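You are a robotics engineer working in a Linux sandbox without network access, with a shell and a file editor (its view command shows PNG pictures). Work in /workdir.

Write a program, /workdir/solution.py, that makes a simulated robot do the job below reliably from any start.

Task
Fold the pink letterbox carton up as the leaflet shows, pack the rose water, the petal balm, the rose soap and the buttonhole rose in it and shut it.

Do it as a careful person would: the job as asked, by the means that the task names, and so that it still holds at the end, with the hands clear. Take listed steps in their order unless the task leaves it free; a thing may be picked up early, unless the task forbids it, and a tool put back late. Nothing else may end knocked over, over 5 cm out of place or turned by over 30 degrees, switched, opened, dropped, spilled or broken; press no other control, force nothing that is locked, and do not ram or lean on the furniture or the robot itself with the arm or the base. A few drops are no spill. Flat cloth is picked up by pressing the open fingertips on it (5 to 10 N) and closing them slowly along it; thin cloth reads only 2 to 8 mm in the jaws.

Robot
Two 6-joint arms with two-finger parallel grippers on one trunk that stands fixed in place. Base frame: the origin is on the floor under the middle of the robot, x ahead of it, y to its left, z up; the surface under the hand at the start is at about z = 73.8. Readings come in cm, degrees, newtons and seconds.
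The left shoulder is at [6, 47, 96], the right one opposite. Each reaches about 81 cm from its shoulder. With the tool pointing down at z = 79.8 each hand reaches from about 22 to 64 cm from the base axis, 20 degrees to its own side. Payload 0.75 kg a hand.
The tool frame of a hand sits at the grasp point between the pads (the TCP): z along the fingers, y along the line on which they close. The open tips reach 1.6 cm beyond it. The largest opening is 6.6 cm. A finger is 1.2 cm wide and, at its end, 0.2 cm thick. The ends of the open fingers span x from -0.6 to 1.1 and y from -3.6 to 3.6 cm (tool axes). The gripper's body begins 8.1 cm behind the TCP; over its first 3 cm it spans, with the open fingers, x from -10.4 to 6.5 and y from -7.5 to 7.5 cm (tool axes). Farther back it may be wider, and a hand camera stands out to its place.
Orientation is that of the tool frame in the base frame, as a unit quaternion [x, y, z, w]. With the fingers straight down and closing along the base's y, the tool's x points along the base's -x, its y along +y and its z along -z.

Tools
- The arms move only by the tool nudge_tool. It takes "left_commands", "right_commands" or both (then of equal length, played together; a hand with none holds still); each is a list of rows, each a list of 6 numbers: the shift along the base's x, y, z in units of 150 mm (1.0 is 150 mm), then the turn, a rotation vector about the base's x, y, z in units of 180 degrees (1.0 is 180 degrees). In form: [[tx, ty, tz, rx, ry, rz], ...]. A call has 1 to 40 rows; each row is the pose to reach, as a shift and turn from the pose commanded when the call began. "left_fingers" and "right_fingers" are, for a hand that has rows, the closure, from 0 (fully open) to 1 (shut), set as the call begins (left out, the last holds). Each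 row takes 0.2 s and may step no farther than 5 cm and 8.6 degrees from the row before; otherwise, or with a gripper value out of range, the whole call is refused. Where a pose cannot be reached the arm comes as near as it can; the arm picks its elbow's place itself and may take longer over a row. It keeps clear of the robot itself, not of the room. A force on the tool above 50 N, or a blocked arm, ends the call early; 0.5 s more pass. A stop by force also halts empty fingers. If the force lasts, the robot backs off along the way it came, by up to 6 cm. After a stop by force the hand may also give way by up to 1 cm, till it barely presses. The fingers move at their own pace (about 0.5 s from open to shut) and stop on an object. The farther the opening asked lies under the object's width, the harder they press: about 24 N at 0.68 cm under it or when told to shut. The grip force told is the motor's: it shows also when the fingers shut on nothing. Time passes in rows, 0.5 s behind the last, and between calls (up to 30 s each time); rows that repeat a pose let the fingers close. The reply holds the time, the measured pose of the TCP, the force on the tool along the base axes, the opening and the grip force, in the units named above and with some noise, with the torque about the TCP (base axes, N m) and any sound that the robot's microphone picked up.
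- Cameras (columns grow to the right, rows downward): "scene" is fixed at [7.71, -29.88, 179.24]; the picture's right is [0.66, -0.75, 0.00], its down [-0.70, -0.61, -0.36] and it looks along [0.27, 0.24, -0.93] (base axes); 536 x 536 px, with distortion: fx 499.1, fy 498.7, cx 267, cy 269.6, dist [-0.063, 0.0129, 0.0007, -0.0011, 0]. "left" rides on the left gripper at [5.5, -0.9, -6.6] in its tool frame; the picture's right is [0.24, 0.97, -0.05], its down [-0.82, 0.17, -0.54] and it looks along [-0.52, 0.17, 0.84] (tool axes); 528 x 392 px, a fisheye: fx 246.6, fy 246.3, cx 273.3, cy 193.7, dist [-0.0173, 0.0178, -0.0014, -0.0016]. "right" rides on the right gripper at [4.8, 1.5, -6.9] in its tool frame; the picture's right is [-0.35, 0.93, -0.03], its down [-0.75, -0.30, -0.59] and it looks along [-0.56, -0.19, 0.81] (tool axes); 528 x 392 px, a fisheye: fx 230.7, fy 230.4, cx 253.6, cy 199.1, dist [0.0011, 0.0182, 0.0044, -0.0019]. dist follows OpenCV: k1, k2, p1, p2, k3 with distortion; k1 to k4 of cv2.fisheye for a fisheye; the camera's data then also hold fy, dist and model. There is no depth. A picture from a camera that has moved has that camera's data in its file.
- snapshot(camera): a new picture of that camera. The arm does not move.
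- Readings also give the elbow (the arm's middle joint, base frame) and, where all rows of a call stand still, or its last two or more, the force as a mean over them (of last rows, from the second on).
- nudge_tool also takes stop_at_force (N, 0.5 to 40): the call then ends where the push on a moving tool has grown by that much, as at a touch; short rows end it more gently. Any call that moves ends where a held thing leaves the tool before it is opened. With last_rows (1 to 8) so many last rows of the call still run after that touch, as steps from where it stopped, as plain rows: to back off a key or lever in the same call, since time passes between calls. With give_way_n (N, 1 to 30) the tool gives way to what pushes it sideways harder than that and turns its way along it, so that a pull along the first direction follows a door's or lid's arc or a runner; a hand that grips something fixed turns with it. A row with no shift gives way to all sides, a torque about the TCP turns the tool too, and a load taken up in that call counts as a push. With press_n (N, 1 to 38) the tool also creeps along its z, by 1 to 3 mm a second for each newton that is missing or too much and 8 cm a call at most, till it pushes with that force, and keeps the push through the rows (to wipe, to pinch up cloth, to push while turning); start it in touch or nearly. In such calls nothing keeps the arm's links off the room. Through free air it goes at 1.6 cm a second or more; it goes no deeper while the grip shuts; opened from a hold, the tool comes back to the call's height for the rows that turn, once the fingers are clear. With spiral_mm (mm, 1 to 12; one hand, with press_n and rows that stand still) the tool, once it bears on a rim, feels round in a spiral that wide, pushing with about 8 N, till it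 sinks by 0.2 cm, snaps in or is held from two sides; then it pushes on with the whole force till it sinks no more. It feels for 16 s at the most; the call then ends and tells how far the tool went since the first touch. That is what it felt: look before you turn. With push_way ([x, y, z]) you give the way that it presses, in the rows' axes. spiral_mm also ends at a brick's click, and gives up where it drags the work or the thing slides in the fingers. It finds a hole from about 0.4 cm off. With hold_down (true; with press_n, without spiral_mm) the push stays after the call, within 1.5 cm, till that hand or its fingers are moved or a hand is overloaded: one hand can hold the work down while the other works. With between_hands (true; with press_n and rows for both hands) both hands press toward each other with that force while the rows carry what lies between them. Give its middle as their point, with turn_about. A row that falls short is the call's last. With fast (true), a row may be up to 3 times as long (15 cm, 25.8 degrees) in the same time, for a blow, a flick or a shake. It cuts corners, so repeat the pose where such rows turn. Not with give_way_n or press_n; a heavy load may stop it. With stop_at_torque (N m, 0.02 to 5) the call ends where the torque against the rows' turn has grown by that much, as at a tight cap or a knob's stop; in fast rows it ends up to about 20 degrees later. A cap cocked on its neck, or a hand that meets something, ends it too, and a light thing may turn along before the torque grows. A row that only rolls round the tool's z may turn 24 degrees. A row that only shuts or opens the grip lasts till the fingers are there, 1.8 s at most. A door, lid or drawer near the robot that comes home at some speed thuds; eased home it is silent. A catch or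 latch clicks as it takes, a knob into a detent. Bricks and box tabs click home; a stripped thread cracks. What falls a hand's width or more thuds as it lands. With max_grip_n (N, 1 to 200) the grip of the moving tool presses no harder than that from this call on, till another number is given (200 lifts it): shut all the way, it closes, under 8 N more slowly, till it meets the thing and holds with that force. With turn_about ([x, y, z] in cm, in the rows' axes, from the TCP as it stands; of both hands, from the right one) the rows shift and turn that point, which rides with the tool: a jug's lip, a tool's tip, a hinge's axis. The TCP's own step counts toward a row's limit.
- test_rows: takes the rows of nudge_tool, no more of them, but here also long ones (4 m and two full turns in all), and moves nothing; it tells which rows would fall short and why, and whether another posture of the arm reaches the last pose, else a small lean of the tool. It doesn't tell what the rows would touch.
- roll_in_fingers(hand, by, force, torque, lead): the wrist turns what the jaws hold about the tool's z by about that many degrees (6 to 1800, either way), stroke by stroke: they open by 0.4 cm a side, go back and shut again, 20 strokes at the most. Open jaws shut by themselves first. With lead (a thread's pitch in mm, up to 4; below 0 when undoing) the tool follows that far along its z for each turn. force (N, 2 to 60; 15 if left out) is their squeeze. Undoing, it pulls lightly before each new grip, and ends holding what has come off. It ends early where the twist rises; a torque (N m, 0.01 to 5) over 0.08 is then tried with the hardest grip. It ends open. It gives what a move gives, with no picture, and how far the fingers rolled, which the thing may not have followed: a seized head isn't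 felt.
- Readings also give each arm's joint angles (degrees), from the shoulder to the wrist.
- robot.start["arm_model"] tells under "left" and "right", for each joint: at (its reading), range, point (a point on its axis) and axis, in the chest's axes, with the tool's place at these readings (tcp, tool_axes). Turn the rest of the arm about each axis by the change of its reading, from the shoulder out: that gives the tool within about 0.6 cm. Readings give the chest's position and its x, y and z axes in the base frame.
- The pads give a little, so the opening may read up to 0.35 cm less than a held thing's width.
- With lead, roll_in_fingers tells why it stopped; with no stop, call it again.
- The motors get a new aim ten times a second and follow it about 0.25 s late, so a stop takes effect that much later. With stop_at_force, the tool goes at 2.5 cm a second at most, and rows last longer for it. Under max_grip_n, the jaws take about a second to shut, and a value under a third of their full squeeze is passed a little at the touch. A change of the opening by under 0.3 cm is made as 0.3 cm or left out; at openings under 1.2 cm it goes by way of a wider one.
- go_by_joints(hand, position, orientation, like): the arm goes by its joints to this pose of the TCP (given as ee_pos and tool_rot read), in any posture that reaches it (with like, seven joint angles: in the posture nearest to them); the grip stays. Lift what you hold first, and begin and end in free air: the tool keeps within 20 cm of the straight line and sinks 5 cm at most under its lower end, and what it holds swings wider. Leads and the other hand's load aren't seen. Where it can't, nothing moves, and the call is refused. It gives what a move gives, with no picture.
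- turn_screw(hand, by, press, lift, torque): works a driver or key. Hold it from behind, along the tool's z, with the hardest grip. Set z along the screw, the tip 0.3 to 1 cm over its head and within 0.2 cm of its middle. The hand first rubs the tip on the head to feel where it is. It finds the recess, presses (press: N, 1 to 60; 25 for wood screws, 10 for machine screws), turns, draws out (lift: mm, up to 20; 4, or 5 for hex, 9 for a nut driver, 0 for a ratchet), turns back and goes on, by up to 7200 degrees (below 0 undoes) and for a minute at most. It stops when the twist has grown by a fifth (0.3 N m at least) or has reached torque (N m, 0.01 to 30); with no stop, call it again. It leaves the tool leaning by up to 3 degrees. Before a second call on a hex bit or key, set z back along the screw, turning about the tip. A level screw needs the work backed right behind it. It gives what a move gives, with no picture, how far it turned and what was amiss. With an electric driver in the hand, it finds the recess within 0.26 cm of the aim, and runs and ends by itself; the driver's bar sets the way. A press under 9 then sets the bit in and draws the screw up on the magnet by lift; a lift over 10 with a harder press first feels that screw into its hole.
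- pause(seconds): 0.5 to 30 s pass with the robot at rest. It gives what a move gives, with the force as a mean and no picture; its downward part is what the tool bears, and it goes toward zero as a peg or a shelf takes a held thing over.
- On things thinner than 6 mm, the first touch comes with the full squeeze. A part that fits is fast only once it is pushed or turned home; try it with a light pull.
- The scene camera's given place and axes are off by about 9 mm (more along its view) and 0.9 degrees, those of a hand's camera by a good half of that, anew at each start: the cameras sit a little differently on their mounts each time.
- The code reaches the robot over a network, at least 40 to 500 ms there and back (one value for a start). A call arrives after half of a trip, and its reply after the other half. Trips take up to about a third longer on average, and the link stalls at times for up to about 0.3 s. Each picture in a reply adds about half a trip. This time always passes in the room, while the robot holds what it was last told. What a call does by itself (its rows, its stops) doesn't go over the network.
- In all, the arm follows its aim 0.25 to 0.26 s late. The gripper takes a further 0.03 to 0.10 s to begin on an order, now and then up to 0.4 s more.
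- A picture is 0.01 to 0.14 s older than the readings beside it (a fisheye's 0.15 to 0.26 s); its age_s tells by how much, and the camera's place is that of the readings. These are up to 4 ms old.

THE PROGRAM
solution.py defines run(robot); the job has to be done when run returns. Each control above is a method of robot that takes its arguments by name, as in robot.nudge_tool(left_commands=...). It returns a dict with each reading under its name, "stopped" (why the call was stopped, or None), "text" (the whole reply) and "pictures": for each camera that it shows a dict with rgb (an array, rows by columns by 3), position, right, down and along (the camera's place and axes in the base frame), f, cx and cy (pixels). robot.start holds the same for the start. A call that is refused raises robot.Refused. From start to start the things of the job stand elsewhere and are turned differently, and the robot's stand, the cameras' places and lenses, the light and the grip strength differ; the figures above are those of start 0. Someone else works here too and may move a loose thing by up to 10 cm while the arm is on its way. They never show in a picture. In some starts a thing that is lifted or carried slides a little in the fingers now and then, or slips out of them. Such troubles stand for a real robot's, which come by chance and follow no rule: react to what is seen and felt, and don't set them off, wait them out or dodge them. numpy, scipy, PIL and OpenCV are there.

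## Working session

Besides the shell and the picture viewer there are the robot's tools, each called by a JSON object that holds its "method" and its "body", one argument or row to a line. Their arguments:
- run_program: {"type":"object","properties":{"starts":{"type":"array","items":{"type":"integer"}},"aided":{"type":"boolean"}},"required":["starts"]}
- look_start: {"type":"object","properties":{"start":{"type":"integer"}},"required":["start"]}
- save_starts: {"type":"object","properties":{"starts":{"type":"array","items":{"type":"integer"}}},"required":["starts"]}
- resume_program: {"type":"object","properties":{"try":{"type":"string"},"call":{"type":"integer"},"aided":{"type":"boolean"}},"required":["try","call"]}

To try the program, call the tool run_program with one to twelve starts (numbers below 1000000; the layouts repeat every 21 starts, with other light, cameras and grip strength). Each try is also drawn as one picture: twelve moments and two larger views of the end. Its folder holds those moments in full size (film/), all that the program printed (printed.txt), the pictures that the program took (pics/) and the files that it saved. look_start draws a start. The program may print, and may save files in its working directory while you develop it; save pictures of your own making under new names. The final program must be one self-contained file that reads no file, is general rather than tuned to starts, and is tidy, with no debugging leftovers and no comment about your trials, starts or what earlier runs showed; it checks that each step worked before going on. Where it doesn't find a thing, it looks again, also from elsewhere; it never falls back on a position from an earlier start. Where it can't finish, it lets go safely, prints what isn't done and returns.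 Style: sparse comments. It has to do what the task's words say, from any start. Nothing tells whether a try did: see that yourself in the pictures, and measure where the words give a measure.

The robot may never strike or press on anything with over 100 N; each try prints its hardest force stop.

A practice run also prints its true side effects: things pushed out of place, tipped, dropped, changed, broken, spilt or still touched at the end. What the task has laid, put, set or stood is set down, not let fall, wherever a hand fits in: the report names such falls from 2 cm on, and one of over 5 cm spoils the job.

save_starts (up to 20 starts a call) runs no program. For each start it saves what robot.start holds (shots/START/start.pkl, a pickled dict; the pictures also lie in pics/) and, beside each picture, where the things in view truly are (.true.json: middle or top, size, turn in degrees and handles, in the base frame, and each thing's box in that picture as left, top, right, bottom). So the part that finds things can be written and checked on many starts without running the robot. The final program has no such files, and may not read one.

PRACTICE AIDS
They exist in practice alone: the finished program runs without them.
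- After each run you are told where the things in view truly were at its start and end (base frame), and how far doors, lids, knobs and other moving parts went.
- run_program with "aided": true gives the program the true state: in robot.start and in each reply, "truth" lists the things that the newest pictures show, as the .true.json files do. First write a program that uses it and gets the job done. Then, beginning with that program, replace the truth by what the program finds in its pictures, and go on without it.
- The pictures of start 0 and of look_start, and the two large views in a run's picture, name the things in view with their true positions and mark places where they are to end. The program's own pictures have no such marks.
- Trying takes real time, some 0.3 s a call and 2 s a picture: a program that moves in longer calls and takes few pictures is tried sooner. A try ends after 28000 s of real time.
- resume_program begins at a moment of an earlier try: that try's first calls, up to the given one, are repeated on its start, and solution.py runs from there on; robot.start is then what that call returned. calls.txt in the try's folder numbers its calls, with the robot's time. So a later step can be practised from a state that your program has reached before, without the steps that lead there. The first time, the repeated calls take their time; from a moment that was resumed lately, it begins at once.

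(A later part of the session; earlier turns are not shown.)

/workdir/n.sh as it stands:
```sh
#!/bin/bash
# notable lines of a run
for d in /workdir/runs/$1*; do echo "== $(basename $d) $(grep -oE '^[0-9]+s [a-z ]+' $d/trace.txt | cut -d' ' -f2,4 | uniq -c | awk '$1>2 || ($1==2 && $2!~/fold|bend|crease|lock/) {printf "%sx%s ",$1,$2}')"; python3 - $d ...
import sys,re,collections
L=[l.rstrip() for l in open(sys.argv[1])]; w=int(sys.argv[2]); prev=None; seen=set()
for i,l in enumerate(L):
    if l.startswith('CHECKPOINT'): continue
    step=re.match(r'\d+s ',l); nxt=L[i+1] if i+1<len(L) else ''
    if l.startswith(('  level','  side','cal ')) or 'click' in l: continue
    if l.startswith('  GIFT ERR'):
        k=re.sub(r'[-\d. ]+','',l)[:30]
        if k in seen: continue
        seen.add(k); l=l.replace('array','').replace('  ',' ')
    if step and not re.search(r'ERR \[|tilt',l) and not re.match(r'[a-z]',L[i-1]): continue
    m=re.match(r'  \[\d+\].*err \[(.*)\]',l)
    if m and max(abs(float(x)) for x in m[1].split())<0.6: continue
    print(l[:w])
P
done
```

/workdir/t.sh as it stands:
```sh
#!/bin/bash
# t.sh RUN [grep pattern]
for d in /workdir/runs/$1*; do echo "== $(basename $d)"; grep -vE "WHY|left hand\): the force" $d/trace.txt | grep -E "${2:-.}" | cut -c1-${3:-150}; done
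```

{"method": "run_program", "body": {
  "starts": [0,1,3,5,6,7,16,19],
  "aided": true
}}

```text
start 0: the program ran to its end; ended at 987 s after 444 calls; force stops 0; side effects: none; picture: runs/088_start0/film.png
truly, at the start (base frame, cm): pink letterbox carton middle [32.7, -0.8, 73.9], turned 143.0 degrees; rose water middle [26.4, -57.4, 75.0], turned -42.0 degrees; pink letterbox carton inside top [32.6, -0.9, 74.1], turned 143.0 degrees; petal balm middle [57.7, 19.9, 75.0], turned 92.0 degrees; rose soap middle [45.4, 25.6, 74.9], turned -136.0 degrees; buttonhole rose middle [46.5, -42.0, 76.5], turned -131.0 degrees; pink letterbox carton left back ear middle [36.5, -17.1, 73.9], turned to 0.0 degrees (shut 90.0, open 0.0); pink letterbox carton left lid wing middle [29.3, -25.0, 73.9], turned to 0.0 degrees (shut 90.0, open 0.0); pink letterbox carton left side middle [43.0, -8.5, 73.9], turned to 0.0 degrees (shut 90.0, open 0.0); pink letterbox carton back wall middle [26.2, -9.5, 73.9], turned to -0.0 degrees (shut 90.0, open 0.0); pink letterbox carton right side middle [22.4, 6.9, 73.9], turned to 0.0 degrees (shut 90.0, open 0.0); pink letterbox carton right front ear middle [28.9, 15.5, 73.9], turned to -0.0 degrees (shut 90.0, open 0.0); pink letterbox carton lid middle [20.0, -17.7, 73.9], turned to -0.0 degrees (shut 90.0, open 0.0); pink letterbox carton front wall middle [39.2, 7.9, 73.9], turned to -0.0 degrees (shut 90.0, open 0.0); pink letterbox carton wall top middle [41.0, 10.3, 73.9], turned to -0.0 degrees (shut 90.0, open 0.0); pink letterbox carton inner wall middle [42.7, 12.6, 73.9], turned to -0.0 degrees (shut 90.0, open 0.0)
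truly, at the end (base frame, cm): pink letterbox carton wall top middle [43.8, 8.4, 79.3], turned to 81.7 degrees (shut 90.0, open 0.0); pink letterbox carton front wall middle [43.8, 8.8, 76.6], turned to 89.5 degrees (shut 90.0, open 0.0); pink letterbox carton inner wall middle [43.7, 8.1, 76.7], turned to 97.5 degrees (shut 90.0, open 0.0); pink letterbox carton lid flap middle [43.7, 7.6, 76.6], turned to 85.8 degrees (shut 90.0, open 0.0); pink letterbox carton lid middle [42.6, 0.0, 79.0], turned to 94.0 degrees (shut 90.0, open 0.0); pink letterbox carton back wall middle [41.5, -7.5, 76.6], turned to 87.7 degrees (shut 90.0, open 0.0); pink letterbox carton left side middle [52.8, -0.8, 76.6], turned to 89.6 degrees (shut 90.0, open 0.0); pink letterbox carton right lid wing middle [33.0, 1.6, 77.0], turned to 90.3 degrees (shut 90.0, open 0.0); pink letterbox carton right side middle [32.6, 2.1, 76.6], turned to 89.6 degrees (shut 90.0, open 0.0); leaflet middle [72.1, -22.0, 87.1], turned -100.0 degrees
truly, parts that move: pink letterbox carton left back ear turns from 90 (shut) to 0 (open) degrees: 0 at the start, -69.8 to 153.6 on the way, 89.3 at the end; pink letterbox carton left lid wing turns from 90 (shut) to 0 (open) degrees: 0 at the start, 0 to 158.8 on the way, 91.2 at the end; pink letterbox carton left side turns from 90 (shut) to 0 (open) degrees: 0 at the start, 0 to 158.3 on the way, 89.6 at the end; pink letterbox carton back wall turns from 90 (shut) to 0 (open) degrees: -0 at the start, -0 to 88.8 on the way, 87.7 at the end; pink letterbox carton right side turns from 90 (shut) to 0 (open) degrees: 0 at the start, 0 to 159.3 on the way, 89.6 at the end; pink letterbox carton right front ear turns from 90 (shut) to 0 (open) degrees: -0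 at the start, -66.3 to 149.6 on the way, 89.6 at the end; pink letterbox carton lid turns from 90 (shut) to 0 (open) degrees: -0 at the start, -0 to 94 on the way, 94 at the end; pink letterbox carton front wall turns from 90 (shut) to 0 (open) degrees: -0 at the start, -0 to 90.6 on the way, 89.5 at the end
The carton is folded, packed and shut.

start 1: the program ran to its end; ended at 1699 s after 918 calls; force stops 0; side effects: gb tin on the floor; gb tin was dropped, not set down; picture: runs/088_start1/film.png
truly, at the start (base frame, cm): pink letterbox carton middle [42.7, 27.4, 74.7], turned 154.0 degrees; rose water middle [31.5, 52.7, 75.8], turned 176.0 degrees; pink letterbox carton inside top [42.6, 27.3, 74.9], turned 154.0 degrees; petal balm middle [36.4, -21.4, 75.9], turned 84.0 degrees; rose soap middle [39.7, 62.1, 75.7], turned -145.0 degrees; buttonhole rose middle [59.8, -15.8, 76.8], turned -38.0 degrees; pink letterbox carton lid flap middle [29.0, -0.4, 74.7], turned to 0.0 degrees (shut 90.0, open 0.0); pink letterbox carton lid middle [33.4, 8.5, 74.7], turned to 0.0 degrees (shut 90.0, open 0.0); pink letterbox carton right lid wing middle [22.7, 13.3, 74.7], turned to 0.0 degrees (shut 90.0, open 0.0); pink letterbox carton left lid wing middle [43.8, 3.0, 74.7], turned to 0.0 degrees (shut 90.0, open 0.0); pink letterbox carton back wall middle [37.9, 17.7, 74.7], turned to -0.0 degrees (shut 90.0, open 0.0); pink letterbox carton right front ear middle [35.9, 42.7, 74.7], turned to -0.0 degrees (shut 90.0, open 0.0); pink letterbox carton right back ear middle [26.4, 23.4, 74.7], turned to 0.0 degrees (shut 90.0, open 0.0); pink letterbox carton right side middle [31.1, 33.1, 74.7], turned to 0.0 degrees (shut 90.0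, open 0.0); pink letterbox carton front wall middle [47.4, 37.2, 74.7], turned to -0.0 degrees (shut 90.0, open 0.0); pink letterbox carton wall top middle [48.7, 39.8, 74.7], turned to -0.0 degrees (shut 90.0, open 0.0)
truly, at the end (base frame, cm): pink letterbox carton middle [41.3, 1.5, 74.7], turned 174.0 degrees; rose water middle [47.1, 1.6, 76.1], turned -97.0 degrees; pink letterbox carton inside top [41.3, 1.4, 74.9], turned 174.0 degrees; petal balm middle [45.7, -29.6, 1.9], turned 6.0 degrees; rose soap middle [36.2, 4.8, 76.0], turned 85.0 degrees; buttonhole rose middle [40.6, -2.9, 77.1], turned -77.0 degrees; pink letterbox carton lid flap middle [38.4, -27.4, 79.5], turned to 67.9 degrees (shut 90.0, open 0.0); pink letterbox carton right lid wing middle [29.5, -18.4, 78.2], turned to 89.1 degrees (shut 90.0, open 0.0); pink letterbox carton lid middle [39.2, -19.4, 76.2], turned to 6.8 degrees (shut 90.0, open 0.0); pink letterbox carton left lid wing middle [48.7, -20.4, 78.2], turned to 93.1 degrees (shut 90.0, open 0.0)
truly, parts that move: pink letterbox carton lid flap turns from 90 (shut) to 0 (open) degrees: 0 at the start, -17.7 to 120.5 on the way, 67.9 at the end; pink letterbox carton lid turns from 90 (shut) to 0 (open) degrees: 0 at the start, -0.2 to 84.5 on the way, 6.8 at the end; pink letterbox carton right lid wing turns from 90 (shut) to 0 (open) degrees: 0 at the start, 0 to 155.5 on the way, 89.1 at the end; pink letterbox carton left lid wing turns from 90 (shut) to 0 (open) degrees: 0 at the start, 0 to 161.9 on the way, 93.1 at the end; pink letterbox carton back wall turns from 90 (shut) to 0 (open) degrees: -0 at the start, -0.1 to 83.6 on the way, 2.3 at the end; pink letterbox carton right front ear turns from 90 (shut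) to 0 (open) degrees: -0 at the start, -67.2 to 148.2 on the way, 89.6 at the end; pink letterbox carton right back ear turns from 90 (shut) to 0 (open) degrees: 0 at the start, -73.1 to 166.8 on the way, 92.1 at the end; pink letterbox carton right side turns from 90 (shut) to 0 (open) degrees: 0 at the start, 0 to 159.3 on the way, 88.7 at the end
Not done: packing the gifts, shutting the lid (could not pack).

start 3: the program ran to its end; ended at 1051 s after 435 calls; force stops 0; side effects: none; picture: runs/088_start3/film.png
truly, at the start (base frame, cm): pink letterbox carton middle [36.4, -15.2, 73.6], turned 149.0 degrees; rose water middle [44.1, 21.2, 74.7], turned -162.0 degrees; pink letterbox carton inside top [36.4, -15.4, 73.8], turned 149.0 degrees; petal balm middle [32.8, 20.6, 74.7], turned -156.0 degrees; rose soap middle [23.6, -54.5, 74.6], turned -84.0 degrees; buttonhole rose middle [48.1, -55.6, 76.1], turned -109.0 degrees; pink letterbox carton right front ear middle [31.1, 0.6, 73.6], turned to -0.0 degrees (shut 90.0, open 0.0); pink letterbox carton right side middle [25.5, -8.6, 73.6], turned to 0.0 degrees (shut 90.0, open 0.0); pink letterbox carton front wall middle [42.1, -6.0, 73.6], turned to -0.0 degrees (shut 90.0, open 0.0); pink letterbox carton wall top middle [43.6, -3.4, 73.6], turned to -0.0 degrees (shut 90.0, open 0.0); pink letterbox carton inner wall middle [45.1, -0.9, 73.6], turned to -0.0 degrees (shut 90.0, open 0.0); pink letterbox carton right back ear middle [19.9, -17.8, 73.6], turned to 0.0 degrees (shut 90.0, open 0.0); pink letterbox carton left lid wing middle [35.4, -39.7, 73.6], turned to 0.0 degrees (shut 90.0, open 0.0); pink letterbox carton back wall middle [30.8, -24.5, 73.6],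 turned to -0.0 degrees (shut 90.0, open 0.0); pink letterbox carton left back ear middle [41.8, -31.0, 73.6], turned to 0.0 degrees (shut 90.0, open 0.0); pink letterbox carton lid middle [25.5, -33.3, 73.6], turned to -0.0 degrees (shut 90.0, open 0.0)
truly, at the end (base frame, cm): pink letterbox carton wall top middle [42.6, 8.2, 79.0], turned to 82.5 degrees (shut 90.0, open 0.0); pink letterbox carton lid flap middle [42.5, 7.4, 77.2], turned to 88.8 degrees (shut 90.0, open 0.0); pink letterbox carton front wall middle [42.7, 8.6, 76.3], turned to 89.5 degrees (shut 90.0, open 0.0); pink letterbox carton inner wall middle [42.6, 7.9, 76.4], turned to 96.7 degrees (shut 90.0, open 0.0); pink letterbox carton back wall middle [41.0, -7.8, 76.3], turned to 87.5 degrees (shut 90.0, open 0.0); pink letterbox carton lid middle [41.8, -0.3, 79.2], turned to 90.7 degrees (shut 90.0, open 0.0); pink letterbox carton right back ear middle [33.8, -6.6, 76.3], turned to 89.6 degrees (shut 90.0, open 0.0); pink letterbox carton left side middle [52.0, -0.6, 76.3], turned to 89.2 degrees (shut 90.0, open 0.0); pink letterbox carton right lid wing middle [32.3, 1.1, 77.1], turned to 93.4 degrees (shut 90.0, open 0.0); pink letterbox carton right side middle [31.7, 1.4, 76.3], turned to 89.3 degrees (shut 90.0, open 0.0); leaflet middle [71.6, -22.6, 86.7], turned -108.0 degrees
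truly, parts that move: pink letterbox carton right front ear turns from 90 (shut) to 0 (open) degrees: -0 at the start, -66.2 to 148.1 on the way, 89.6 at the end; pink letterbox carton right side turns from 90 (shut) to 0 (open) degrees: 0 at the start, 0 to 158.6 on the way, 89.3 at the end; pink letterbox carton front wall turns from 90 (shut) to 0 (open) degrees: -0 at the start, -0 to 90.4 on the way, 89.5 at the end; pink letterbox carton wall top turns from 90 (shut) to 0 (open) degrees: -0 at the start, -0.1 to 97.5 on the way, 82.5 at the end; pink letterbox carton inner wall turns from 90 (shut) to 0 (open) degrees: -0 at the start, -0 to 103.7 on the way, 96.7 at the end; pink letterbox carton right back ear turns from 90 (shut) to 0 (open) degrees: 0 at the start, -70.8 to 160.1 on the way, 89.6 at the end; pink letterbox carton left lid wing turns from 90 (shut) to 0 (open) degrees: 0 at the start, 0 to 167.4 on the way, 96.7 at the end; pink letterbox carton back wall turns from 90 (shut) to 0 (open) degrees: -0 at the start, -0 to 90.5 on the way, 87.5 at the end
The carton is folded, packed and shut.

start 5: the program ran to its end; ended at 663 s after 333 calls; force stops 1, the hardest at 50 N; side effects: none; picture: runs/088_start5/film.png
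truly, at the start (base frame, cm): pink letterbox carton middle [46.7, 16.4, 75.1], turned -176.0 degrees; rose water middle [43.8, 45.6, 76.3], turned -16.0 degrees; pink letterbox carton inside top [46.7, 16.2, 75.2], turned -176.0 degrees; petal balm middle [42.4, -26.8, 76.2], turned 101.0 degrees; rose soap middle [34.4, 42.5, 76.1], turned -104.0 degrees; buttonhole rose middle [68.0, -11.1, 77.6], turned -90.0 degrees; pink letterbox carton right lid wing middle [36.5, -5.8, 75.1], turned to 0.0 degrees (shut 90.0, open 0.0); pink letterbox carton right back ear middle [34.7, 4.8, 75.1], turned to 0.0 degrees (shut 90.0, open 0.0); pink letterbox carton lid middle [48.2, -4.7, 75.1], turned to 0.0 degrees (shut 90.0, open 0.0); pink letterbox carton back wall middle [47.4, 5.6, 75.1], turned to -0.0 degrees (shut 90.0, open 0.0); pink letterbox carton lid flap middle [48.9, -14.5, 75.1], turned to 0.0 degrees (shut 90.0, open 0.0); pink letterbox carton inner wall middle [45.5, 33.1, 75.1], turned to -0.0 degrees (shut 90.0, open 0.0); pink letterbox carton wall top middle [45.7, 30.2, 75.1], turned to -0.0 degrees (shut 90.0, open 0.0); pink letterbox carton right side middle [33.9, 15.5, 75.1], turned to 0.0 degrees (shut 90.0, open 0.0); pink letterbox carton right front ear middle [33.1, 26.2, 75.1], turned to -0.0 degrees (shut 90.0, open 0.0); pink letterbox carton front wall middle [45.9, 27.2, 75.1], turned to -0.0 degrees (shut 90.0, open 0.0)
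truly, at the end (base frame, cm): pink letterbox carton middle [44.8, 6.5, 75.1], turned 178.0 degrees; rose water middle [43.8, 45.6, 76.3], turned -16.0 degrees; pink letterbox carton inside top [44.8, 6.4, 75.3], turned 178.0 degrees; petal balm middle [52.5, -36.4, 76.2], turned 80.0 degrees; rose soap middle [34.4, 42.5, 76.1], turned -104.0 degrees; buttonhole rose middle [60.6, -26.6, 77.6], turned -24.0 degrees; pink letterbox carton back wall middle [44.5, -4.3, 75.1], turned to -0.0 degrees (shut 90.0, open 0.0); pink letterbox carton inner wall middle [45.1, 15.4, 80.8], turned to 72.1 degrees (shut 90.0, open 0.0); pink letterbox carton right back ear middle [32.5, -3.2, 77.7], turned to -39.5 degrees (shut 90.0, open 0.0); pink letterbox carton left back ear middle [56.4, -4.0, 77.7], turned to -36.7 degrees (shut 90.0, open 0.0); pink letterbox carton wall top middle [45.1, 17.9, 79.7], turned to 38.0 degrees (shut 90.0, open 0.0); pink letterbox carton right side middle [34.7, 6.8, 77.8], turned to 89.8 degrees (shut 90.0, open 0.0); pink letterbox carton left side middle [55.0, 6.3, 77.8], turned to 89.8 degrees (shut 90.0, open 0.0); pink letterbox carton lid middle [44.2, -14.6, 75.1], turned to 0.0 degrees (shut 90.0, open 0.0); pink letterbox carton front wall middle [45.1, 16.3, 77.2], turned to 52.3 degrees (shut 90.0, open 0.0); pink letterbox carton right front ear middle [37.8, 14.7, 77.8], turned to 87.2 degrees (shut 90.0, open 0.0)
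truly, parts that move: pink letterbox carton right lid wing turns from 90 (shut) to 0 (open) degrees: 0 at the start, 0 to 0 on the way, 0 at the end; pink letterbox carton right back ear turns from 90 (shut) to 0 (open) degrees: 0 at the start, -72.7 to 1.4 on the way, -39.5 at the end; pink letterbox carton lid turns from 90 (shut) to 0 (open) degrees: 0 at the start, -0.1 to 0 on the way, 0 at the end; pink letterbox carton back wall turns from 90 (shut) to 0 (open) degrees: -0 at the start, -0 to 1.1 on the way, -0 at the end; pink letterbox carton lid flap turns from 90 (shut) to 0 (open) degrees: 0 at the start, 0 to 0 on the way, 0 at the end; pink letterbox carton inner wall turns from 90 (shut) to 0 (open) degrees: -0 at the start, -0 to 120.7 on the way, 72.1 at the end; pink letterbox carton wall top turns from 90 (shut) to 0 (open) degrees: -0 at the start, -0 to 70.6 on the way, 38 at the end; pink letterbox carton right side turns from 90 (shut) to 0 (open) degrees: 0 at the start, 0 to 159.2 on the way, 89.8 at the end
Not done: folding the carton, packing the gifts, shutting the lid (could not lock the front wall).

start 6: the program ran to its end; ended at 429 s after 199 calls; force stops 0; side effects: none; picture: runs/088_start6/film.png
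truly, at the start (base frame, cm): pink letterbox carton middle [43.1, -16.2, 75.0], turned -5.0 degrees; rose water middle [67.7, 18.5, 76.1], turned 51.0 degrees; pink letterbox carton inside top [43.1, -16.0, 75.1], turned -5.0 degrees; petal balm middle [27.4, -35.7, 76.1], turned -78.0 degrees; rose soap middle [33.7, 18.3, 75.9], turned -154.0 degrees; buttonhole rose middle [40.9, -50.9, 77.4], turned -90.0 degrees; pink letterbox carton left lid wing middle [33.4, 6.3, 75.0], turned to 0.0 degrees (shut 90.0, open 0.0); pink letterbox carton left back ear middle [31.3, -4.3, 75.0], turned to 0.0 degrees (shut 90.0, open 0.0); pink letterbox carton lid middle [45.1, 4.8, 75.0], turned to 0.0 degrees (shut 90.0, open 0.0); pink letterbox carton back wall middle [44.1, -5.4, 75.0], turned to -0.0 degrees (shut 90.0, open 0.0); pink letterbox carton inner wall middle [41.5, -32.9, 75.0], turned to -0.0 degrees (shut 90.0, open 0.0); pink letterbox carton wall top middle [41.7, -30.0, 75.0], turned to -0.0 degrees (shut 90.0, open 0.0); pink letterbox carton lid flap middle [46.0, 14.6, 75.0], turned to 0.0 degrees (shut 90.0, open 0.0); pink letterbox carton front wall middle [42.0, -27.0, 75.0], turned to -0.0 degrees (shut 90.0, open 0.0); pink letterbox carton left front ear middle [29.3, -25.7, 75.0], turned to -0.0 degrees (shut 90.0, open 0.0); pink letterbox carton left side middle [30.3, -15.0, 75.0], turned to 0.0 degrees (shut 90.0, open 0.0)
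truly, at the end (base frame, cm): pink letterbox carton middle [43.1, -16.2, 75.0], turned -5.0 degrees; rose water middle [67.7, 18.5, 76.1], turned 51.0 degrees; pink letterbox carton inside top [43.1, -16.0, 75.1], turned -5.0 degrees; petal balm middle [27.4, -35.7, 76.1], turned -78.0 degrees; rose soap middle [33.7, 18.3, 75.9], turned -154.0 degrees; buttonhole rose middle [40.9, -50.9, 77.4], turned -90.0 degrees; pink letterbox carton left lid wing middle [33.4, 6.3, 75.0], turned to 0.0 degrees (shut 90.0, open 0.0); pink letterbox carton lid flap middle [46.0, 14.6, 75.0], turned to 0.0 degrees (shut 90.0, open 0.0); pink letterbox carton lid middle [45.1, 4.8, 75.0], turned to 0.0 degrees (shut 90.0, open 0.0); pink letterbox carton left back ear middle [31.3, -4.3, 75.0], turned to 0.0 degrees (shut 90.0, open 0.0); pink letterbox carton inner wall middle [41.5, -32.9, 75.0], turned to -0.0 degrees (shut 90.0, open 0.0); pink letterbox carton left front ear middle [29.3, -25.7, 75.0], turned to -0.0 degrees (shut 90.0, open 0.0); pink letterbox carton wall top middle [41.7, -30.0, 75.0], turned to -0.0 degrees (shut 90.0, open 0.0); pink letterbox carton back wall middle [44.1, -5.4, 75.0], turned to -0.0 degrees (shut 90.0, open 0.0); pink letterbox carton front wall middle [42.0, -27.0, 75.0], turned to -0.0 degrees (shut 90.0, open 0.0); pink letterbox carton right lid wing middle [56.8, 4.0, 75.0], turned to 0.0 degrees (shut 90.0, open 0.0)
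truly, parts that move: pink letterbox carton left lid wing turns from 90 (shut) to 0 (open) degrees: 0 at the start, 0 to 0 on the way, 0 at the end; pink letterbox carton left back ear turns from 90 (shut) to 0 (open) degrees: 0 at the start, 0 to 0 on the way, 0 at the end; pink letterbox carton lid turns from 90 (shut) to 0 (open) degrees: 0 at the start, 0 to 0 on the way, 0 at the end; pink letterbox carton back wall turns from 90 (shut) to 0 (open) degrees: -0 at the start, -0 to -0 on the way, -0 at the end; pink letterbox carton inner wall turns from 90 (shut) to 0 (open) degrees: -0 at the start, -0 to -0 on the way, -0 at the end; pink letterbox carton wall top turns from 90 (shut) to 0 (open) degrees: -0 at the start, -0 to -0 on the way, -0 at the end; pink letterbox carton lid flap turns from 90 (shut) to 0 (open) degrees: 0 at the start, 0 to 0 on the way, 0 at the end; pink letterbox carton front wall turns from 90 (shut) to 0 (open) degrees: -0 at the start, -0 to -0 on the way, -0 at the end
Not done: folding the carton, packing the gifts, shutting the lid (could not make room).

start 7: the program ran to its end; ended at 572 s after 287 calls; force stops 2, the hardest at 50 N; side effects: none; picture: runs/088_start7/film.png
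truly, at the start (base frame, cm): pink letterbox carton middle [40.9, -14.8, 74.7], turned -11.0 degrees; rose water middle [56.4, 27.9, 75.8], turned 93.0 degrees; pink letterbox carton inside top [40.9, -14.6, 74.8], turned -11.0 degrees; petal balm middle [33.7, 30.3, 75.8], turned 159.0 degrees; rose soap middle [31.5, -52.2, 75.7], turned -176.0 degrees; buttonhole rose middle [54.8, -52.4, 77.1], turned -68.0 degrees; pink letterbox carton left lid wing middle [33.4, 8.5, 74.7], turned to 0.0 degrees (shut 90.0, open 0.0); pink letterbox carton left back ear middle [30.3, -1.8, 74.7], turned to 0.0 degrees (shut 90.0, open 0.0); pink letterbox carton lid middle [44.8, 6.0, 74.7], turned to 0.0 degrees (shut 90.0, open 0.0); pink letterbox carton back wall middle [42.9, -4.1, 74.7], turned to -0.0 degrees (shut 90.0, open 0.0); pink letterbox carton inner wall middle [37.8, -31.2, 74.7], turned to -0.0 degrees (shut 90.0, open 0.0); pink letterbox carton wall top middle [38.3, -28.4, 74.7], turned to -0.0 degrees (shut 90.0, open 0.0); pink letterbox carton lid flap middle [46.7, 15.7, 74.7], turned to 0.0 degrees (shut 90.0, open 0.0); pink letterbox carton front wall middle [38.9, -25.4, 74.7], turned to -0.0 degrees (shut 90.0, open 0.0); pink letterbox carton left front ear middle [26.3, -23.0, 74.7], turned to -0.0 degrees (shut 90.0, open 0.0); pink letterbox carton left side middle [28.3, -12.4, 74.7], turned to 0.0 degrees (shut 90.0, open 0.0)
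truly, at the end (base frame, cm): pink letterbox carton middle [43.3, -4.9, 74.7], turned -1.0 degrees; rose water middle [51.1, 35.2, 75.8], turned 139.0 degrees; pink letterbox carton inside top [43.3, -4.7, 74.9], turned -1.0 degrees; petal balm middle [40.2, 34.5, 75.8], turned -160.0 degrees; rose soap middle [31.5, -52.2, 75.7], turned -176.0 degrees; buttonhole rose middle [54.8, -52.4, 77.1], turned -68.0 degrees; pink letterbox carton back wall middle [43.5, 5.9, 74.7], turned to -0.0 degrees (shut 90.0, open 0.0); pink letterbox carton inner wall middle [43.1, -13.8, 80.3], turned to 69.0 degrees (shut 90.0, open 0.0); pink letterbox carton left back ear middle [31.4, 5.4, 77.3], turned to -40.0 degrees (shut 90.0, open 0.0); pink letterbox carton right back ear middle [55.4, 5.0, 77.3], turned to -36.9 degrees (shut 90.0, open 0.0); pink letterbox carton left side middle [33.1, -4.7, 77.4], turned to 89.5 degrees (shut 90.0, open 0.0); pink letterbox carton wall top middle [43.0, -16.3, 79.2], turned to 42.8 degrees (shut 90.0, open 0.0); pink letterbox carton right side middle [53.4, -5.1, 77.4], turned to 89.5 degrees (shut 90.0, open 0.0); pink letterbox carton lid middle [43.7, 16.2, 74.7], turned to -0.0 degrees (shut 90.0, open 0.0); pink letterbox carton front wall middle [43.1, -14.7, 76.8], turned to 51.7 degrees (shut 90.0, open 0.0); pink letterbox carton left front ear middle [35.9, -12.7, 77.4], turned to 87.0 degrees (shut 90.0, open 0.0)
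truly, parts that move: pink letterbox carton left lid wing turns from 90 (shut) to 0 (open) degrees: 0 at the start, 0 to 0 on the way, 0 at the end; pink letterbox carton left back ear turns from 90 (shut) to 0 (open) degrees: 0 at the start, -73.8 to 1.7 on the way, -40 at the end; pink letterbox carton lid turns from 90 (shut) to 0 (open) degrees: 0 at the start, -0.2 to 0 on the way, -0 at the end; pink letterbox carton back wall turns from 90 (shut) to 0 (open) degrees: -0 at the start, -0 to 1.8 on the way, -0 at the end; pink letterbox carton inner wall turns from 90 (shut) to 0 (open) degrees: -0 at the start, -0 to 114.6 on the way, 69 at the end; pink letterbox carton wall top turns from 90 (shut) to 0 (open) degrees: -0 at the start, -0 to 82.6 on the way, 42.8 at the end; pink letterbox carton lid flap turns from 90 (shut) to 0 (open) degrees: 0 at the start, 0 to 0 on the way, 0 at the end; pink letterbox carton front wall turns from 90 (shut) to 0 (open) degrees: -0 at the start, -0 to 91.2 on the way, 51.7 at the end
Not done: folding the carton, packing the gifts, shutting the lid (could not lock the front wall).

start 16: the program ran to its end; ended at 622 s after 308 calls; force stops 0; side effects: none; picture: runs/088_start16/film.png
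truly, at the start (base frame, cm): pink letterbox carton middle [42.0, 2.1, 73.4], turned 180.0 degrees; rose water middle [38.4, -44.6, 74.7], turned -83.0 degrees; pink letterbox carton inside top [42.0, 2.0, 73.6], turned 180.0 degrees; petal balm middle [34.3, 27.0, 74.5], turned 179.0 degrees; rose soap middle [64.8, 32.3, 74.4], turned -94.0 degrees; buttonhole rose middle [55.3, -29.5, 76.2], turned -62.0 degrees; pink letterbox carton wall top middle [42.1, 16.0, 73.4], turned to -0.0 degrees (shut 90.0, open 0.0); pink letterbox carton front wall middle [42.1, 13.0, 73.4], turned to -0.0 degrees (shut 90.0, open 0.0); pink letterbox carton inner wall middle [42.1, 18.9, 73.4], turned to -0.0 degrees (shut 90.0, open 0.0); pink letterbox carton right front ear middle [29.3, 13.0, 73.4], turned to -0.0 degrees (shut 90.0, open 0.0); pink letterbox carton lid middle [41.9, -19.0, 73.4], turned to 0.0 degrees (shut 90.0, open 0.0); pink letterbox carton right lid wing middle [30.2, -19.3, 73.4], turned to 0.0 degrees (shut 90.0, open 0.0); pink letterbox carton right side middle [29.2, 2.2, 73.4], turned to 0.0 degrees (shut 90.0, open 0.0); pink letterbox carton lid flap middle [41.9, -28.8, 73.4], turned to 0.0 degrees (shut 90.0, open 0.0); pink letterbox carton left front ear middle [54.9, 12.8, 73.4], turned to -0.0 degrees (shut 90.0, open 0.0); pink letterbox carton back wall middle [42.0, -8.7, 73.4], turned to -0.0 degrees (shut 90.0, open 0.0)
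truly, at the end (base frame, cm): pink letterbox carton middle [42.4, 3.4, 73.4], turned 179.0 degrees; rose water middle [38.4, -44.6, 74.7], turned -83.0 degrees; pink letterbox carton inside top [42.4, 3.2, 73.6], turned 179.0 degrees; petal balm middle [32.0, 30.3, 74.5], turned -141.0 degrees; rose soap middle [64.8, 32.3, 74.4], turned -94.0 degrees; buttonhole rose middle [52.0, -36.2, 76.2], turned -65.0 degrees; pink letterbox carton inner wall middle [42.5, 13.0, 79.8], turned to 71.6 degrees (shut 90.0, open 0.0); pink letterbox carton wall top middle [42.6, 15.0, 77.9], turned to 19.4 degrees (shut 90.0, open 0.0); pink letterbox carton back wall middle [42.3, -7.4, 73.4], turned to 0.0 degrees (shut 90.0, open 0.0); pink letterbox carton front wall middle [42.5, 13.2, 75.5], turned to 51.8 degrees (shut 90.0, open 0.0); pink letterbox carton left back ear middle [54.2, -6.9, 76.1], turned to -37.6 degrees (shut 90.0, open 0.0); pink letterbox carton right back ear middle [30.4, -6.5, 76.2], turned to -40.0 degrees (shut 90.0, open 0.0); pink letterbox carton right front ear middle [35.4, 11.4, 76.0], turned to 88.6 degrees (shut 90.0, open 0.0); pink letterbox carton left front ear middle [49.7, 11.3, 76.0], turned to 88.2 degrees (shut 90.0, open 0.0); pink letterbox carton left side middle [52.5, 3.3, 76.1], turned to 91.1 degrees (shut 90.0, open 0.0); pink letterbox carton right side middle [32.4, 3.5, 76.1], turned to 91.9 degrees (shut 90.0, open 0.0)
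truly, parts that move: pink letterbox carton wall top turns from 90 (shut) to 0 (open) degrees: -0 at the start, -0 to 60.2 on the way, 19.4 at the end; pink letterbox carton front wall turns from 90 (shut) to 0 (open) degrees: -0 at the start, -0 to 91.1 on the way, 51.8 at the end; pink letterbox carton inner wall turns from 90 (shut) to 0 (open) degrees: -0 at the start, -0 to 122.7 on the way, 71.6 at the end; pink letterbox carton right front ear turns from 90 (shut) to 0 (open) degrees: -0 at the start, -66.9 to 148.5 on the way, 88.6 at the end; pink letterbox carton lid turns from 90 (shut) to 0 (open) degrees: 0 at the start, 0 to 0 on the way, -0 at the end; pink letterbox carton right lid wing turns from 90 (shut) to 0 (open) degrees: 0 at the start, 0 to 0.1 on the way, 0.1 at the end; pink letterbox carton right side turns from 90 (shut) to 0 (open) degrees: 0 at the start, 0 to 159.4 on the way, 91.9 at the end; pink letterbox carton lid flap turns from 90 (shut) to 0 (open) degrees: 0 at the start, 0 to 0 on the way, 0 at the end
Not done: folding the carton, packing the gifts, shutting the lid (could not lock the front wall).

start 19: the program ran to its end; ended at 1109 s after 456 calls; force stops 0; side effects: none; picture: runs/088_start19/film.png
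truly, at the start (base frame, cm): pink letterbox carton middle [43.4, 4.3, 75.0], turned -179.0 degrees; rose water middle [39.2, 34.5, 76.1], turned -153.0 degrees; pink letterbox carton inside top [43.4, 4.2, 75.2], turned -179.0 degrees; petal balm middle [51.4, 27.3, 76.2], turned 138.0 degrees; rose soap middle [37.3, -31.0, 76.1], turned -1.0 degrees; buttonhole rose middle [49.1, -33.3, 77.6], turned -67.0 degrees; pink letterbox carton right front ear middle [30.4, 14.8, 75.0], turned to -0.0 degrees (shut 90.0, open 0.0); pink letterbox carton right lid wing middle [32.0, -17.3, 75.0], turned to 0.0 degrees (shut 90.0, open 0.0); pink letterbox carton right back ear middle [30.8, -6.7, 75.0], turned to 0.0 degrees (shut 90.0, open 0.0); pink letterbox carton right side middle [30.5, 4.1, 75.0], turned to 0.0 degrees (shut 90.0, open 0.0); pink letterbox carton front wall middle [43.2, 15.2, 75.0], turned to -0.0 degrees (shut 90.0, open 0.0); pink letterbox carton lid middle [43.8, -16.8, 75.0], turned to 0.0 degrees (shut 90.0, open 0.0); pink letterbox carton wall top middle [43.1, 18.1, 75.0], turned to -0.0 degrees (shut 90.0, open 0.0); pink letterbox carton back wall middle [43.6, -6.5, 75.0], turned to -0.0 degrees (shut 90.0, open 0.0); pink letterbox carton inner wall middle [43.0, 21.1, 75.0], turned to -0.0 degrees (shut 90.0, open 0.0); pink letterbox carton lid flap middle [43.9, -26.6, 75.0], turned to 0.0 degrees (shut 90.0, open 0.0)
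truly, at the end (base frame, cm): pink letterbox carton wall top middle [43.1, 8.2, 80.4], turned to 76.8 degrees (shut 90.0, open 0.0); pink letterbox carton lid flap middle [43.0, 7.4, 78.3], turned to 88.0 degrees (shut 90.0, open 0.0); pink letterbox carton front wall middle [43.1, 8.5, 77.7], turned to 89.6 degrees (shut 90.0, open 0.0); pink letterbox carton inner wall middle [43.1, 7.8, 77.9], turned to 102.2 degrees (shut 90.0, open 0.0); pink letterbox carton lid middle [42.2, -0.3, 80.4], turned to 91.7 degrees (shut 90.0, open 0.0); pink letterbox carton back wall middle [41.4, -7.8, 77.7], turned to 87.7 degrees (shut 90.0, open 0.0); pink letterbox carton left side middle [52.4, -0.7, 77.7], turned to 89.4 degrees (shut 90.0, open 0.0); pink letterbox carton right lid wing middle [32.7, 1.1, 78.4], turned to 94.3 degrees (shut 90.0, open 0.0); pink letterbox carton right side middle [32.1, 1.5, 77.7], turned to 89.5 degrees (shut 90.0, open 0.0); leaflet middle [75.0, 6.7, 88.2], turned -92.0 degrees
truly, parts that move: pink letterbox carton right front ear turns from 90 (shut) to 0 (open) degrees: -0 at the start, -67.7 to 150.5 on the way, 89.6 at the end; pink letterbox carton right lid wing turns from 90 (shut) to 0 (open) degrees: 0 at the start, 0 to 163.5 on the way, 94.3 at the end; pink letterbox carton right back ear turns from 90 (shut) to 0 (open) degrees: 0 at the start, -73.9 to 161.5 on the way, 92.9 at the end; pink letterbox carton right side turns from 90 (shut) to 0 (open) degrees: 0 at the start, 0 to 159.6 on the way, 89.5 at the end; pink letterbox carton front wall turns from 90 (shut) to 0 (open) degrees: -0 at the start, -0 to 91.8 on the way, 89.6 at the end; pink letterbox carton lid turns from 90 (shut) to 0 (open) degrees: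 0 at the start, 0 to 91.7 on the way, 91.7 at the end; pink letterbox carton wall top turns from 90 (shut) to 0 (open) degrees: -0 at the start, -0 to 94 on the way, 76.8 at the end; pink letterbox carton back wall turns from 90 (shut) to 0 (open) degrees: -0 at the start, -0.2 to 90.5 on the way, 87.7 at the end
The carton is folded, packed and shut.
```

```bash
cd /workdir; ./n.sh 088 130 | awk '!s[$0]++' | head -150
```

```text
== 088_start0 2xslide 2x 
  ease 7.3 0.89
  [332] water at [ 25.7 -57.2] 136 err [-0.7  0.2]
pack: the jaws shut to 0.0 cm
  inside {'ater': [-5.0, -1.9]}
  [359]  balm at [53.  35.5] 0 err [-0.6  0.2]
  inside {'ater': [-5.0, -1.9], 'rose': [1.0, 3.9], 'soap': [5.3, -2.5], 'balm': [-0.5, -1.4]}
942s push the back  [426] c42.8,-0.2 y172 back=37 lid=30 flap=66 be+=89 a0.39  ERR [-0.02 -0.45] -0.1
The carton is folded, packed and shut.
== 088_start1 2xslide 3xslide 3xfold 6xpack 
  [54]  rose at [ 59.4 -15.6] 32 err [-0.5  0.6]
  [66]  balm at [ 35.9 -21.8] 0 err [-0.6  0. ]
  ease 7.0 0.88
442s lock the front [200] c42.3,5.9 y-174 front=90 inner=99 fe-=90 side-=90 fe+=90 side+=90 top=80 a0.54  ERR [ 0.33 -0.17] 0.0
  [209]  balm at [ 42.2 -34.1] 0 err [-0.6 -0.2]
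make room: the jaws shut to 0.0 cm
  [223]  balm at [ 36.5 -32.6] 0 err [-0.7  0.1]
  !! 232 {'heard': 'thud, thud'}
 GIFT ERR 236 petal balm None (([ 45.81, -30.04, 74.65]), 6.0)
 GIFT ERR 255 rose soap None (([39.81, 61.66, 74.65]), -145.0)
581s slide the cart [278] c41.7,-0.1 y177  a0.54  ERR [ 0.46 -0.05] 0.1
589s slide the cart [283] c41.7,-0.1 y177  a0.57  ERR [0.33 0.14] 0.2
605s fold a back ea [292] c42.9,0.8 y173  a0.56  ERR [ 0.41 -0.02] 0.1
630s fold a back ea [303] c42.7,0.8 y173 be+=92 side+=89 a0.60  ERR [ 0.3  -0.05] 0.2
729s bend a wing in [343] c43.1,0.8 y173 back=37 lid=27 flap=-6 wing+=68 a0.52  ERR [0.31 0.06] 0.7
794s crease a wing [367] c43.0,0.8 y173 wing-=93 lid=6 a0.41  ERR [0.41 0.06] 0.1
876s pack [415] c43.0,1.2 y174  a0.49  ERR [ 0.31 -0.06] 0.1
  [450] water at [32.6 52.3] 176 err [1. 0.]
pack: the petal balm is not to be seen
965s pack [471] c43.0,1.2 y174  a0.48  ERR [ 0.37 -0.05] 0.1
  inside {'ater': [-5.4, -1.6]}
1022s pack [510] c43.0,1.2 y174  a0.49  ERR [ 0.37 -0.05] 0.1
  [557]  rose at [ 55.7 -31.9] 28 err [-0.9  0.4]
  LIMIT 571 right reach 60.6 lo [51. 48. 13.  1. 86. 60.] hi [ 51.  57.  41.   1. 108.  60.]
  inside {'ater': [-5.1, -1.6], 'rose': [0.8, 3.8], 'soap': [5.5, -1.9]}
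  inside {'ater': [-5.1, -1.6], 'rose': [0.8, 3.8], 'soap': [5.8, 0.8]}
  inside {'ater': [-5.4, -1.6], 'rose': [0.5, 4.0], 'soap': [4.6, -2.0]}
  inside {'ater': [-5.4, -1.6], 'rose': [0.5, 3.7], 'soap': [5.5, 0.8]}
1446s pack [768] c42.3,1.3 y174  a0.48  ERR [ 0.3  -0.22] 0.2
  inside {'ater': [-5.4, -1.6], 'rose': [0.5, 4.0], 'soap': [5.5, 1.4]}
1544s pack [825] c41.4,1.5 y174  a0.47  ERR [ 0.3  -0.33] 0.3
  inside {'ater': [-5.7, -1.3], 'rose': [0.2, 4.0], 'soap': [5.2, 1.1]}
1641s pack [882] c41.3,1.5 y174 lid=7 a0.42  ERR [ 0.34 -0.4 ] 0.3
  inside {'ater': [-6.0, -1.3], 'rose': [0.2, 4.3], 'soap': [5.5, -1.9]}
Not done: packing the gifts, shutting the lid (could not pack).
== 088_start16 6xlock 
  ease 17.5 0.83
  ease 5.0 1.18
  ease 6.7 0.88
lock the front wall: the inner wall does not go in
492s lock the front [225] c42.4,3.3 y180 front=52 inner=72 top=20 a0.52
531s lock the front [250] c42.4,3.4 y180 front=52 inner=72 top=20 a0.51
570s lock the front [275] c42.4,3.4 y180 front=52 inner=72 side-=92 side+=92 top=20 a0.47
607s lock the front [300] c42.4,3.4 y179 front=52 inner=72 top=19 a0.50
Not done: folding the carton, packing the gifts, shutting the lid (could not lock the front wall).
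== 088_start19 4xlock 2x 
  ease 8.1 0.89
497s lock the front [203] c43.9,6.8 y-179 front=90 inner=102 top=78 a0.47  ERR [ 0.39 -0.05] 0.7
522s lock the front [217] c44.0,6.7 y-180 front=90 inner=101 top=78 a0.45  ERR [0.41 0.23] 0.7
  ease 7.5 0.89
  [360] water at [40.1 34.6] 28 err [0.9 0.5]
  inside {'ater': [5.2, -1.3], 'rose': [-1.0, 4.2], 'soap': [-5.0, -2.5], 'balm': [0.7, -1.5]}
== 088_start3 2xslide 2x 
  ease 21.5 0.86
  ease 13.8 0.86
768s  [309] c41.5,0.1 y173  a0.50  ERR [ 0.04 -0.36] -0.1
768s pack [312] c41.5,0.1 y173  a0.50  ERR [ 0.04 -0.36] -0.1
  [314] water at [52.1 30.1] 8 err [0.6 0.1]
  LIMIT 340 left reach 59.6 lo [-52. -25.  32.  -1.  89. -48.] hi [ -5.  53. 112.   0.  95.  -7.]
  !! 346 {'stopped in row 3 (right hand)': 'the held thing left the tool; the commanded pose is now the measured one'}
  WHY 346 stopped in row 3 (right hand): the held thing left the tool; the commanded pose is now the measured one
pack: stopped in row 3 (right hand): the held thing left the tool; the commanded pose is now the measured one
  inside {'ater': [5.5, -1.2], 'soap': [0.3, -6.1], 'balm': [0.2, -2.8]}
  inside {'ater': [5.5, -0.9], 'rose': [-1.3, 3.7], 'soap': [-5.0, -2.2], 'balm': [1.3, -1.8]}
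1050s  [435] c41.8,0.4 y174 back=88 lid=91 flap=89 be+=90 a0.43  ERR [ 0.01 -0.36] -0.0 flap=66/89
== 088_start5 2xslide 6xlock 
make room: the jaws shut to 0.03 cm
516s lock the front [235] c44.3,7.0 y-180 front=52 inner=46 side+=86 top=38 a0.55
  ease 9.0 0.87
  !! 275 {'stopped in row 2 (left hand)': 'the held thing left the tool; the commanded pose is now the measured one'}
  !! 277 {'stopped in row 2 (right hand)': 'the force on the tool passed its limit at 50 N (the readings are from after the stop);
  WHY 277 stopped in row 2 (right hand): the force on the tool passed its limit at 50 N (the readings are from after the
lock the front wall: stopped in row 2 (right hand): the force on the tool passed its limit at 50 N (the readings are from after th
595s lock the front [289] c44.6,6.7 y179 front=52 inner=71 fe-=87 top=38 a0.45
  !! 301 {'stopped in row 2 (left hand)': 'the held thing left the tool; the commanded pose is now the measured one'}
  ease 8.7 0.87
  ease 8.9 0.87
== 088_start6 
  !! 53 {'left hand out of reach, approached as far as the arm can': "row 2 (row 2: the arm would meet the robot's body; short by 
  WHY 53 the arm would meet the robot's body
make room: the arm would meet the robot's body
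  !! 68 {'left hand out of reach, approached as far as the arm can': "row 2 (row 2: the arm would meet the robot's body; short by 
  WHY 68 the arm would meet the robot's body
  !! 83 {'left hand out of reach, approached as far as the arm can': "row 2 (row 2: the arm would meet the robot's body; short by 
  WHY 83 the arm would meet the robot's body
  !! 98 {'left hand out of reach, approached as far as the arm can': "row 1 (row 1: the arm would meet the robot's body; short by 
  WHY 98 the arm would meet the robot's body
  !! 113 {'left hand out of reach, approached as far as the arm can': "row 2 (row 2: the arm would meet the robot's body; short by
  WHY 113 the arm would meet the robot's body
  !! 128 {'left hand out of reach, approached as far as the arm can': "row 2 (row 2: the arm would meet the robot's body; short by
  WHY 128 the arm would meet the robot's body
  !! 143 {'left hand out of reach, approached as far as the arm can': "row 2 (row 2: the arm would meet the robot's body; short by
  WHY 143 the arm would meet the robot's body
  !! 159 {'left hand out of reach, approached as far as the arm can': "row 1 (row 1: the arm would meet the robot's body; short by
  WHY 159 the arm would meet the robot's body
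  !! 174 {'left hand out of reach, approached as far as the arm can': "row 2 (row 2: the arm would meet the robot's body; short by
  WHY 174 the arm would meet the robot's body
  !! 189 {'left hand out of reach, approached as far as the arm can': "row 2 (row 2: the arm would meet the robot's body; short by
  WHY 189 the arm would meet the robot's body
Not done: folding the carton, packing the gifts, shutting the lid (could not make room).
== 088_start7 6xlock 
  [51] water at [56.6 26.5] 96 err [ 0.3 -1. ]
  ease 8.9 0.88
  ease 6.9 0.88
  !! 207 {'stopped in row 3 (left hand)': 'the force on the tool passed its limit at 50 N (the readings are from after the stop); 
  WHY 207 stopped in row 3 (left hand): the force on the tool passed its limit at 50 N (the readings are from after the
lock the front wall: stopped in row 3 (left hand): the force on the tool passed its limit at 50 N (the readings are from after the
468s lock the front [219] c42.7,-5.0 y-2 front=52 inner=66 top=43 a0.56
  !! 232 {'stopped in row 3 (left hand)': 'the force on the tool passed its limit at 50 N (the readings are from after the stop); 
  WHY 232 stopped in row 3 (left hand): the force on the tool passed its limit at 50 N (the readings are from after the
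502s lock the front [244] c42.9,-4.8 y-2 front=52 inner=66 top=43 a0.56
  ease 8.4 0.88
  ease 6.6 0.88
```

```bash
cd /workdir && cat dev/show.py; ./t.sh 088 "lock|lift the front|ease|click" 120 | cut -c1-110 | grep -v "!! .*stopped"
```

```text
import sys
from lib import *
run,a,b=sys.argv[1],int(sys.argv[2]),int(sys.argv[3]); hands=sys.argv[4:] or ['left']
T={}
for n,name,last,arms,t in log(run):
    T.update(t)
    if a<=n<=b:
        ct=T['carton']; ref=pickle.load(open(sorted(glob.glob(f"/workdir/runs/{run}/ck_*.pkl") or glob.glob(f"/workdir/runs/0[789]?_{run.split('_')[1]}/ck_*.pkl"))[0],'rb'))[0]['ref']
        c=Carton(vec(*ct['centre'][:2],0)+ref[0],ct['yaw'])
        s=f'{n} {name[:5]}'
        for h in hands:
            sent,aim,pose=arms[h]
            z=pose[1][:,2]@c.R
            s+=f" | {h[0]} tip{c.local(pose[0]+pose[1]@TIP).round(1)} e{((pose[0]-aim[0])@c.R).round(1)} tilt{np.degrees(np.arcsin(z[1])):.0f} F{(vec(*last[h+'_ft_force'])@c.R).round(0)} o{last[h+'_opening']} g{last[h+'_finger_force']}"
        print(s, f"t{ct['tilt']}", ' '.join(f"{TN[k]}={v['now']:.0f}" for k,v in t.items() if TN.get(k) in os.environ.get('K','front top inner').split()), (last['stopped'] or '')[:0]+('STOP' if last['stopped'] else ''))
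== 088_start0
398s lift the front [184] c42.0,4.4 y-179 front=39 inner=4 top=30 a0.52 
  ease 7.3 0.89
  !! 194 {'heard': 'click, click'}
428s lock the front [199] c42.1,4.4 y-180 front=90 inner=98 fe-=90 side-=90 fe+=90 side+=90 top=81 a0.49 
694s crease a wing [313] c42.6,-0.7 y172 wing-=91 lid=5 a0.36 
717s crease a wing [319] c42.7,-0.6 y173 back=4 lid=0 wing+=90 a0.39 
== 088_start1
411s lift the front [185] c42.1,6.0 y-174 front=38 inner=5 top=24 a0.60 
  ease 7.0 0.88
  !! 195 {'heard': 'click, click'}
442s lock the front [200] c42.3,5.9 y-174 front=90 inner=99 fe-=90 side-=90 fe+=90 side+=90 top=80 a0.54  ERR 
794s crease a wing [367] c43.0,0.8 y173 wing-=93 lid=6 a0.41  ERR [0.41 0.06] 0.1
811s crease a wing [373] c43.2,0.9 y174 lid=5 wing+=89 a0.46 
== 088_start16
401s lift the front [175] c42.3,3.4 y-180 front=40 inner=31 top=7 a0.61 
  ease 17.5 0.83
  ease 5.0 1.18
436s lock the front [192] c42.3,3.4 y-180 front=52 inner=71 side-=88 top=31 a0.50 
  ease 6.7 0.88
461s lock the front [206] c42.4,3.3 y180 front=52 inner=72 fe-=87 side-=90 fe+=87 side+=90 top=34 a0.52 
lock the front wall: the inner wall does not go in
492s lock the front [225] c42.4,3.3 y180 front=52 inner=72 top=20 a0.52 
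lock the front wall: the inner wall does not go in
531s lock the front [250] c42.4,3.4 y180 front=52 inner=72 top=20 a0.51 
lock the front wall: the inner wall does not go in
570s lock the front [275] c42.4,3.4 y180 front=52 inner=72 side-=92 side+=92 top=20 a0.47 
lock the front wall: the inner wall does not go in
607s lock the front [300] c42.4,3.4 y179 front=52 inner=72 top=19 a0.50 
Not done: folding the carton, packing the gifts, shutting the lid (could not lock the front wall).
== 088_start19
436s lift the front [174] c43.6,7.1 y-179 front=39 inner=12 top=20 a0.60 
  ease 7.3 0.89
470s lock the front [189] c43.8,7.0 y-179 front=90 inner=101 fe-=90 side-=90 fe+=90 side+=90 top=78 a0.48 
  ease 8.1 0.89
497s lock the front [203] c43.9,6.8 y-179 front=90 inner=102 top=78 a0.47  ERR [ 0.39 -0.05] 0.7
  ease 8.1 0.89
522s lock the front [217] c44.0,6.7 y-180 front=90 inner=101 top=78 a0.45  ERR [0.41 0.23] 0.7
  ease 7.5 0.89
548s lock the front [231] c44.1,6.5 y-180 front=90 inner=104 top=75 a0.49 
836s crease a wing [342] c42.7,-0.1 y173 wing-=96 lid=6 a0.43 
854s crease a wing [348] c42.8,-0.1 y173 lid=6 wing+=94 a0.47 
== 088_start3
445s lift the front [183] c41.7,5.0 y-178 front=38 inner=7 top=24 a0.50 
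  ease 21.5 0.86
  ease 13.8 0.86
  !! 195 {'heard': 'click, click'}
483s lock the front [200] c41.8,5.0 y-179 front=90 inner=99 fe-=90 side-=90 fe+=90 side+=90 top=80 a0.55 
734s crease a wing [296] c41.7,-0.2 y173 wing-=97 lid=6 a0.46 
752s crease a wing [302] c41.7,-0.2 y173 lid=5 wing+=94 a0.51  ERR wing+=102/94
== 088_start5
481s lift the front [215] c44.3,7.1 y-180 front=40 inner=6 side-=84 top=16 a0.61 
lock the front wall: the inner wall does not go in
516s lock the front [235] c44.3,7.0 y-180 front=52 inner=46 side+=86 top=38 a0.55 
  ease 7.0 0.88
545s lock the front [255] c44.4,6.9 y180 front=52 inner=66 side-=88 fe+=86 side+=88 top=38 a0.59 
  ease 9.0 0.87
568s lock the front [269] c44.5,6.8 y180 front=52 inner=70 top=38 a0.58 
lock the front wall: stopped in row 2 (right hand): the force on the tool passed its limit at 50 N (the readin
595s lock the front [289] c44.6,6.7 y179 front=52 inner=71 fe-=87 top=38 a0.45 
  ease 8.7 0.87
626s lock the front [310] c44.7,6.7 y179 front=52 inner=72 side-=90 side+=90 top=38 a0.56 
  ease 8.9 0.87
649s lock the front [324] c44.8,6.6 y178 front=52 inner=72 top=38 a0.57 
Not done: folding the carton, packing the gifts, shutting the lid (could not lock the front wall).
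== 088_start6
== 088_start7
387s lift the front [171] c42.4,-5.6 y-3 front=37 inner=3 top=28 a0.56 
  ease 8.9 0.88
418s lock the front [186] c42.5,-5.6 y-3 front=90 inner=107 fe-=90 side-=89 fe+=90 side+=89 top=72 a0.56 
  ease 6.9 0.88
440s lock the front [200] c42.5,-5.4 y-3 front=52 inner=66 fe-=86 fe+=86 top=43 a0.57 
468s lock the front [219] c42.7,-5.0 y-2 front=52 inner=66 top=43 a0.56 
502s lock the front [244] c42.9,-4.8 y-2 front=52 inner=66 top=43 a0.56 
  ease 8.4 0.88
532s lock the front [264] c43.2,-4.9 y-1 front=52 inner=68 top=43 a0.55 
  ease 6.6 0.88
556s lock the front [278] c43.3,-4.9 y-1 front=52 inner=69 top=43 a0.56 
Not done: folding the carton, packing the gifts, shutting the lid (could not lock the front wall).
```

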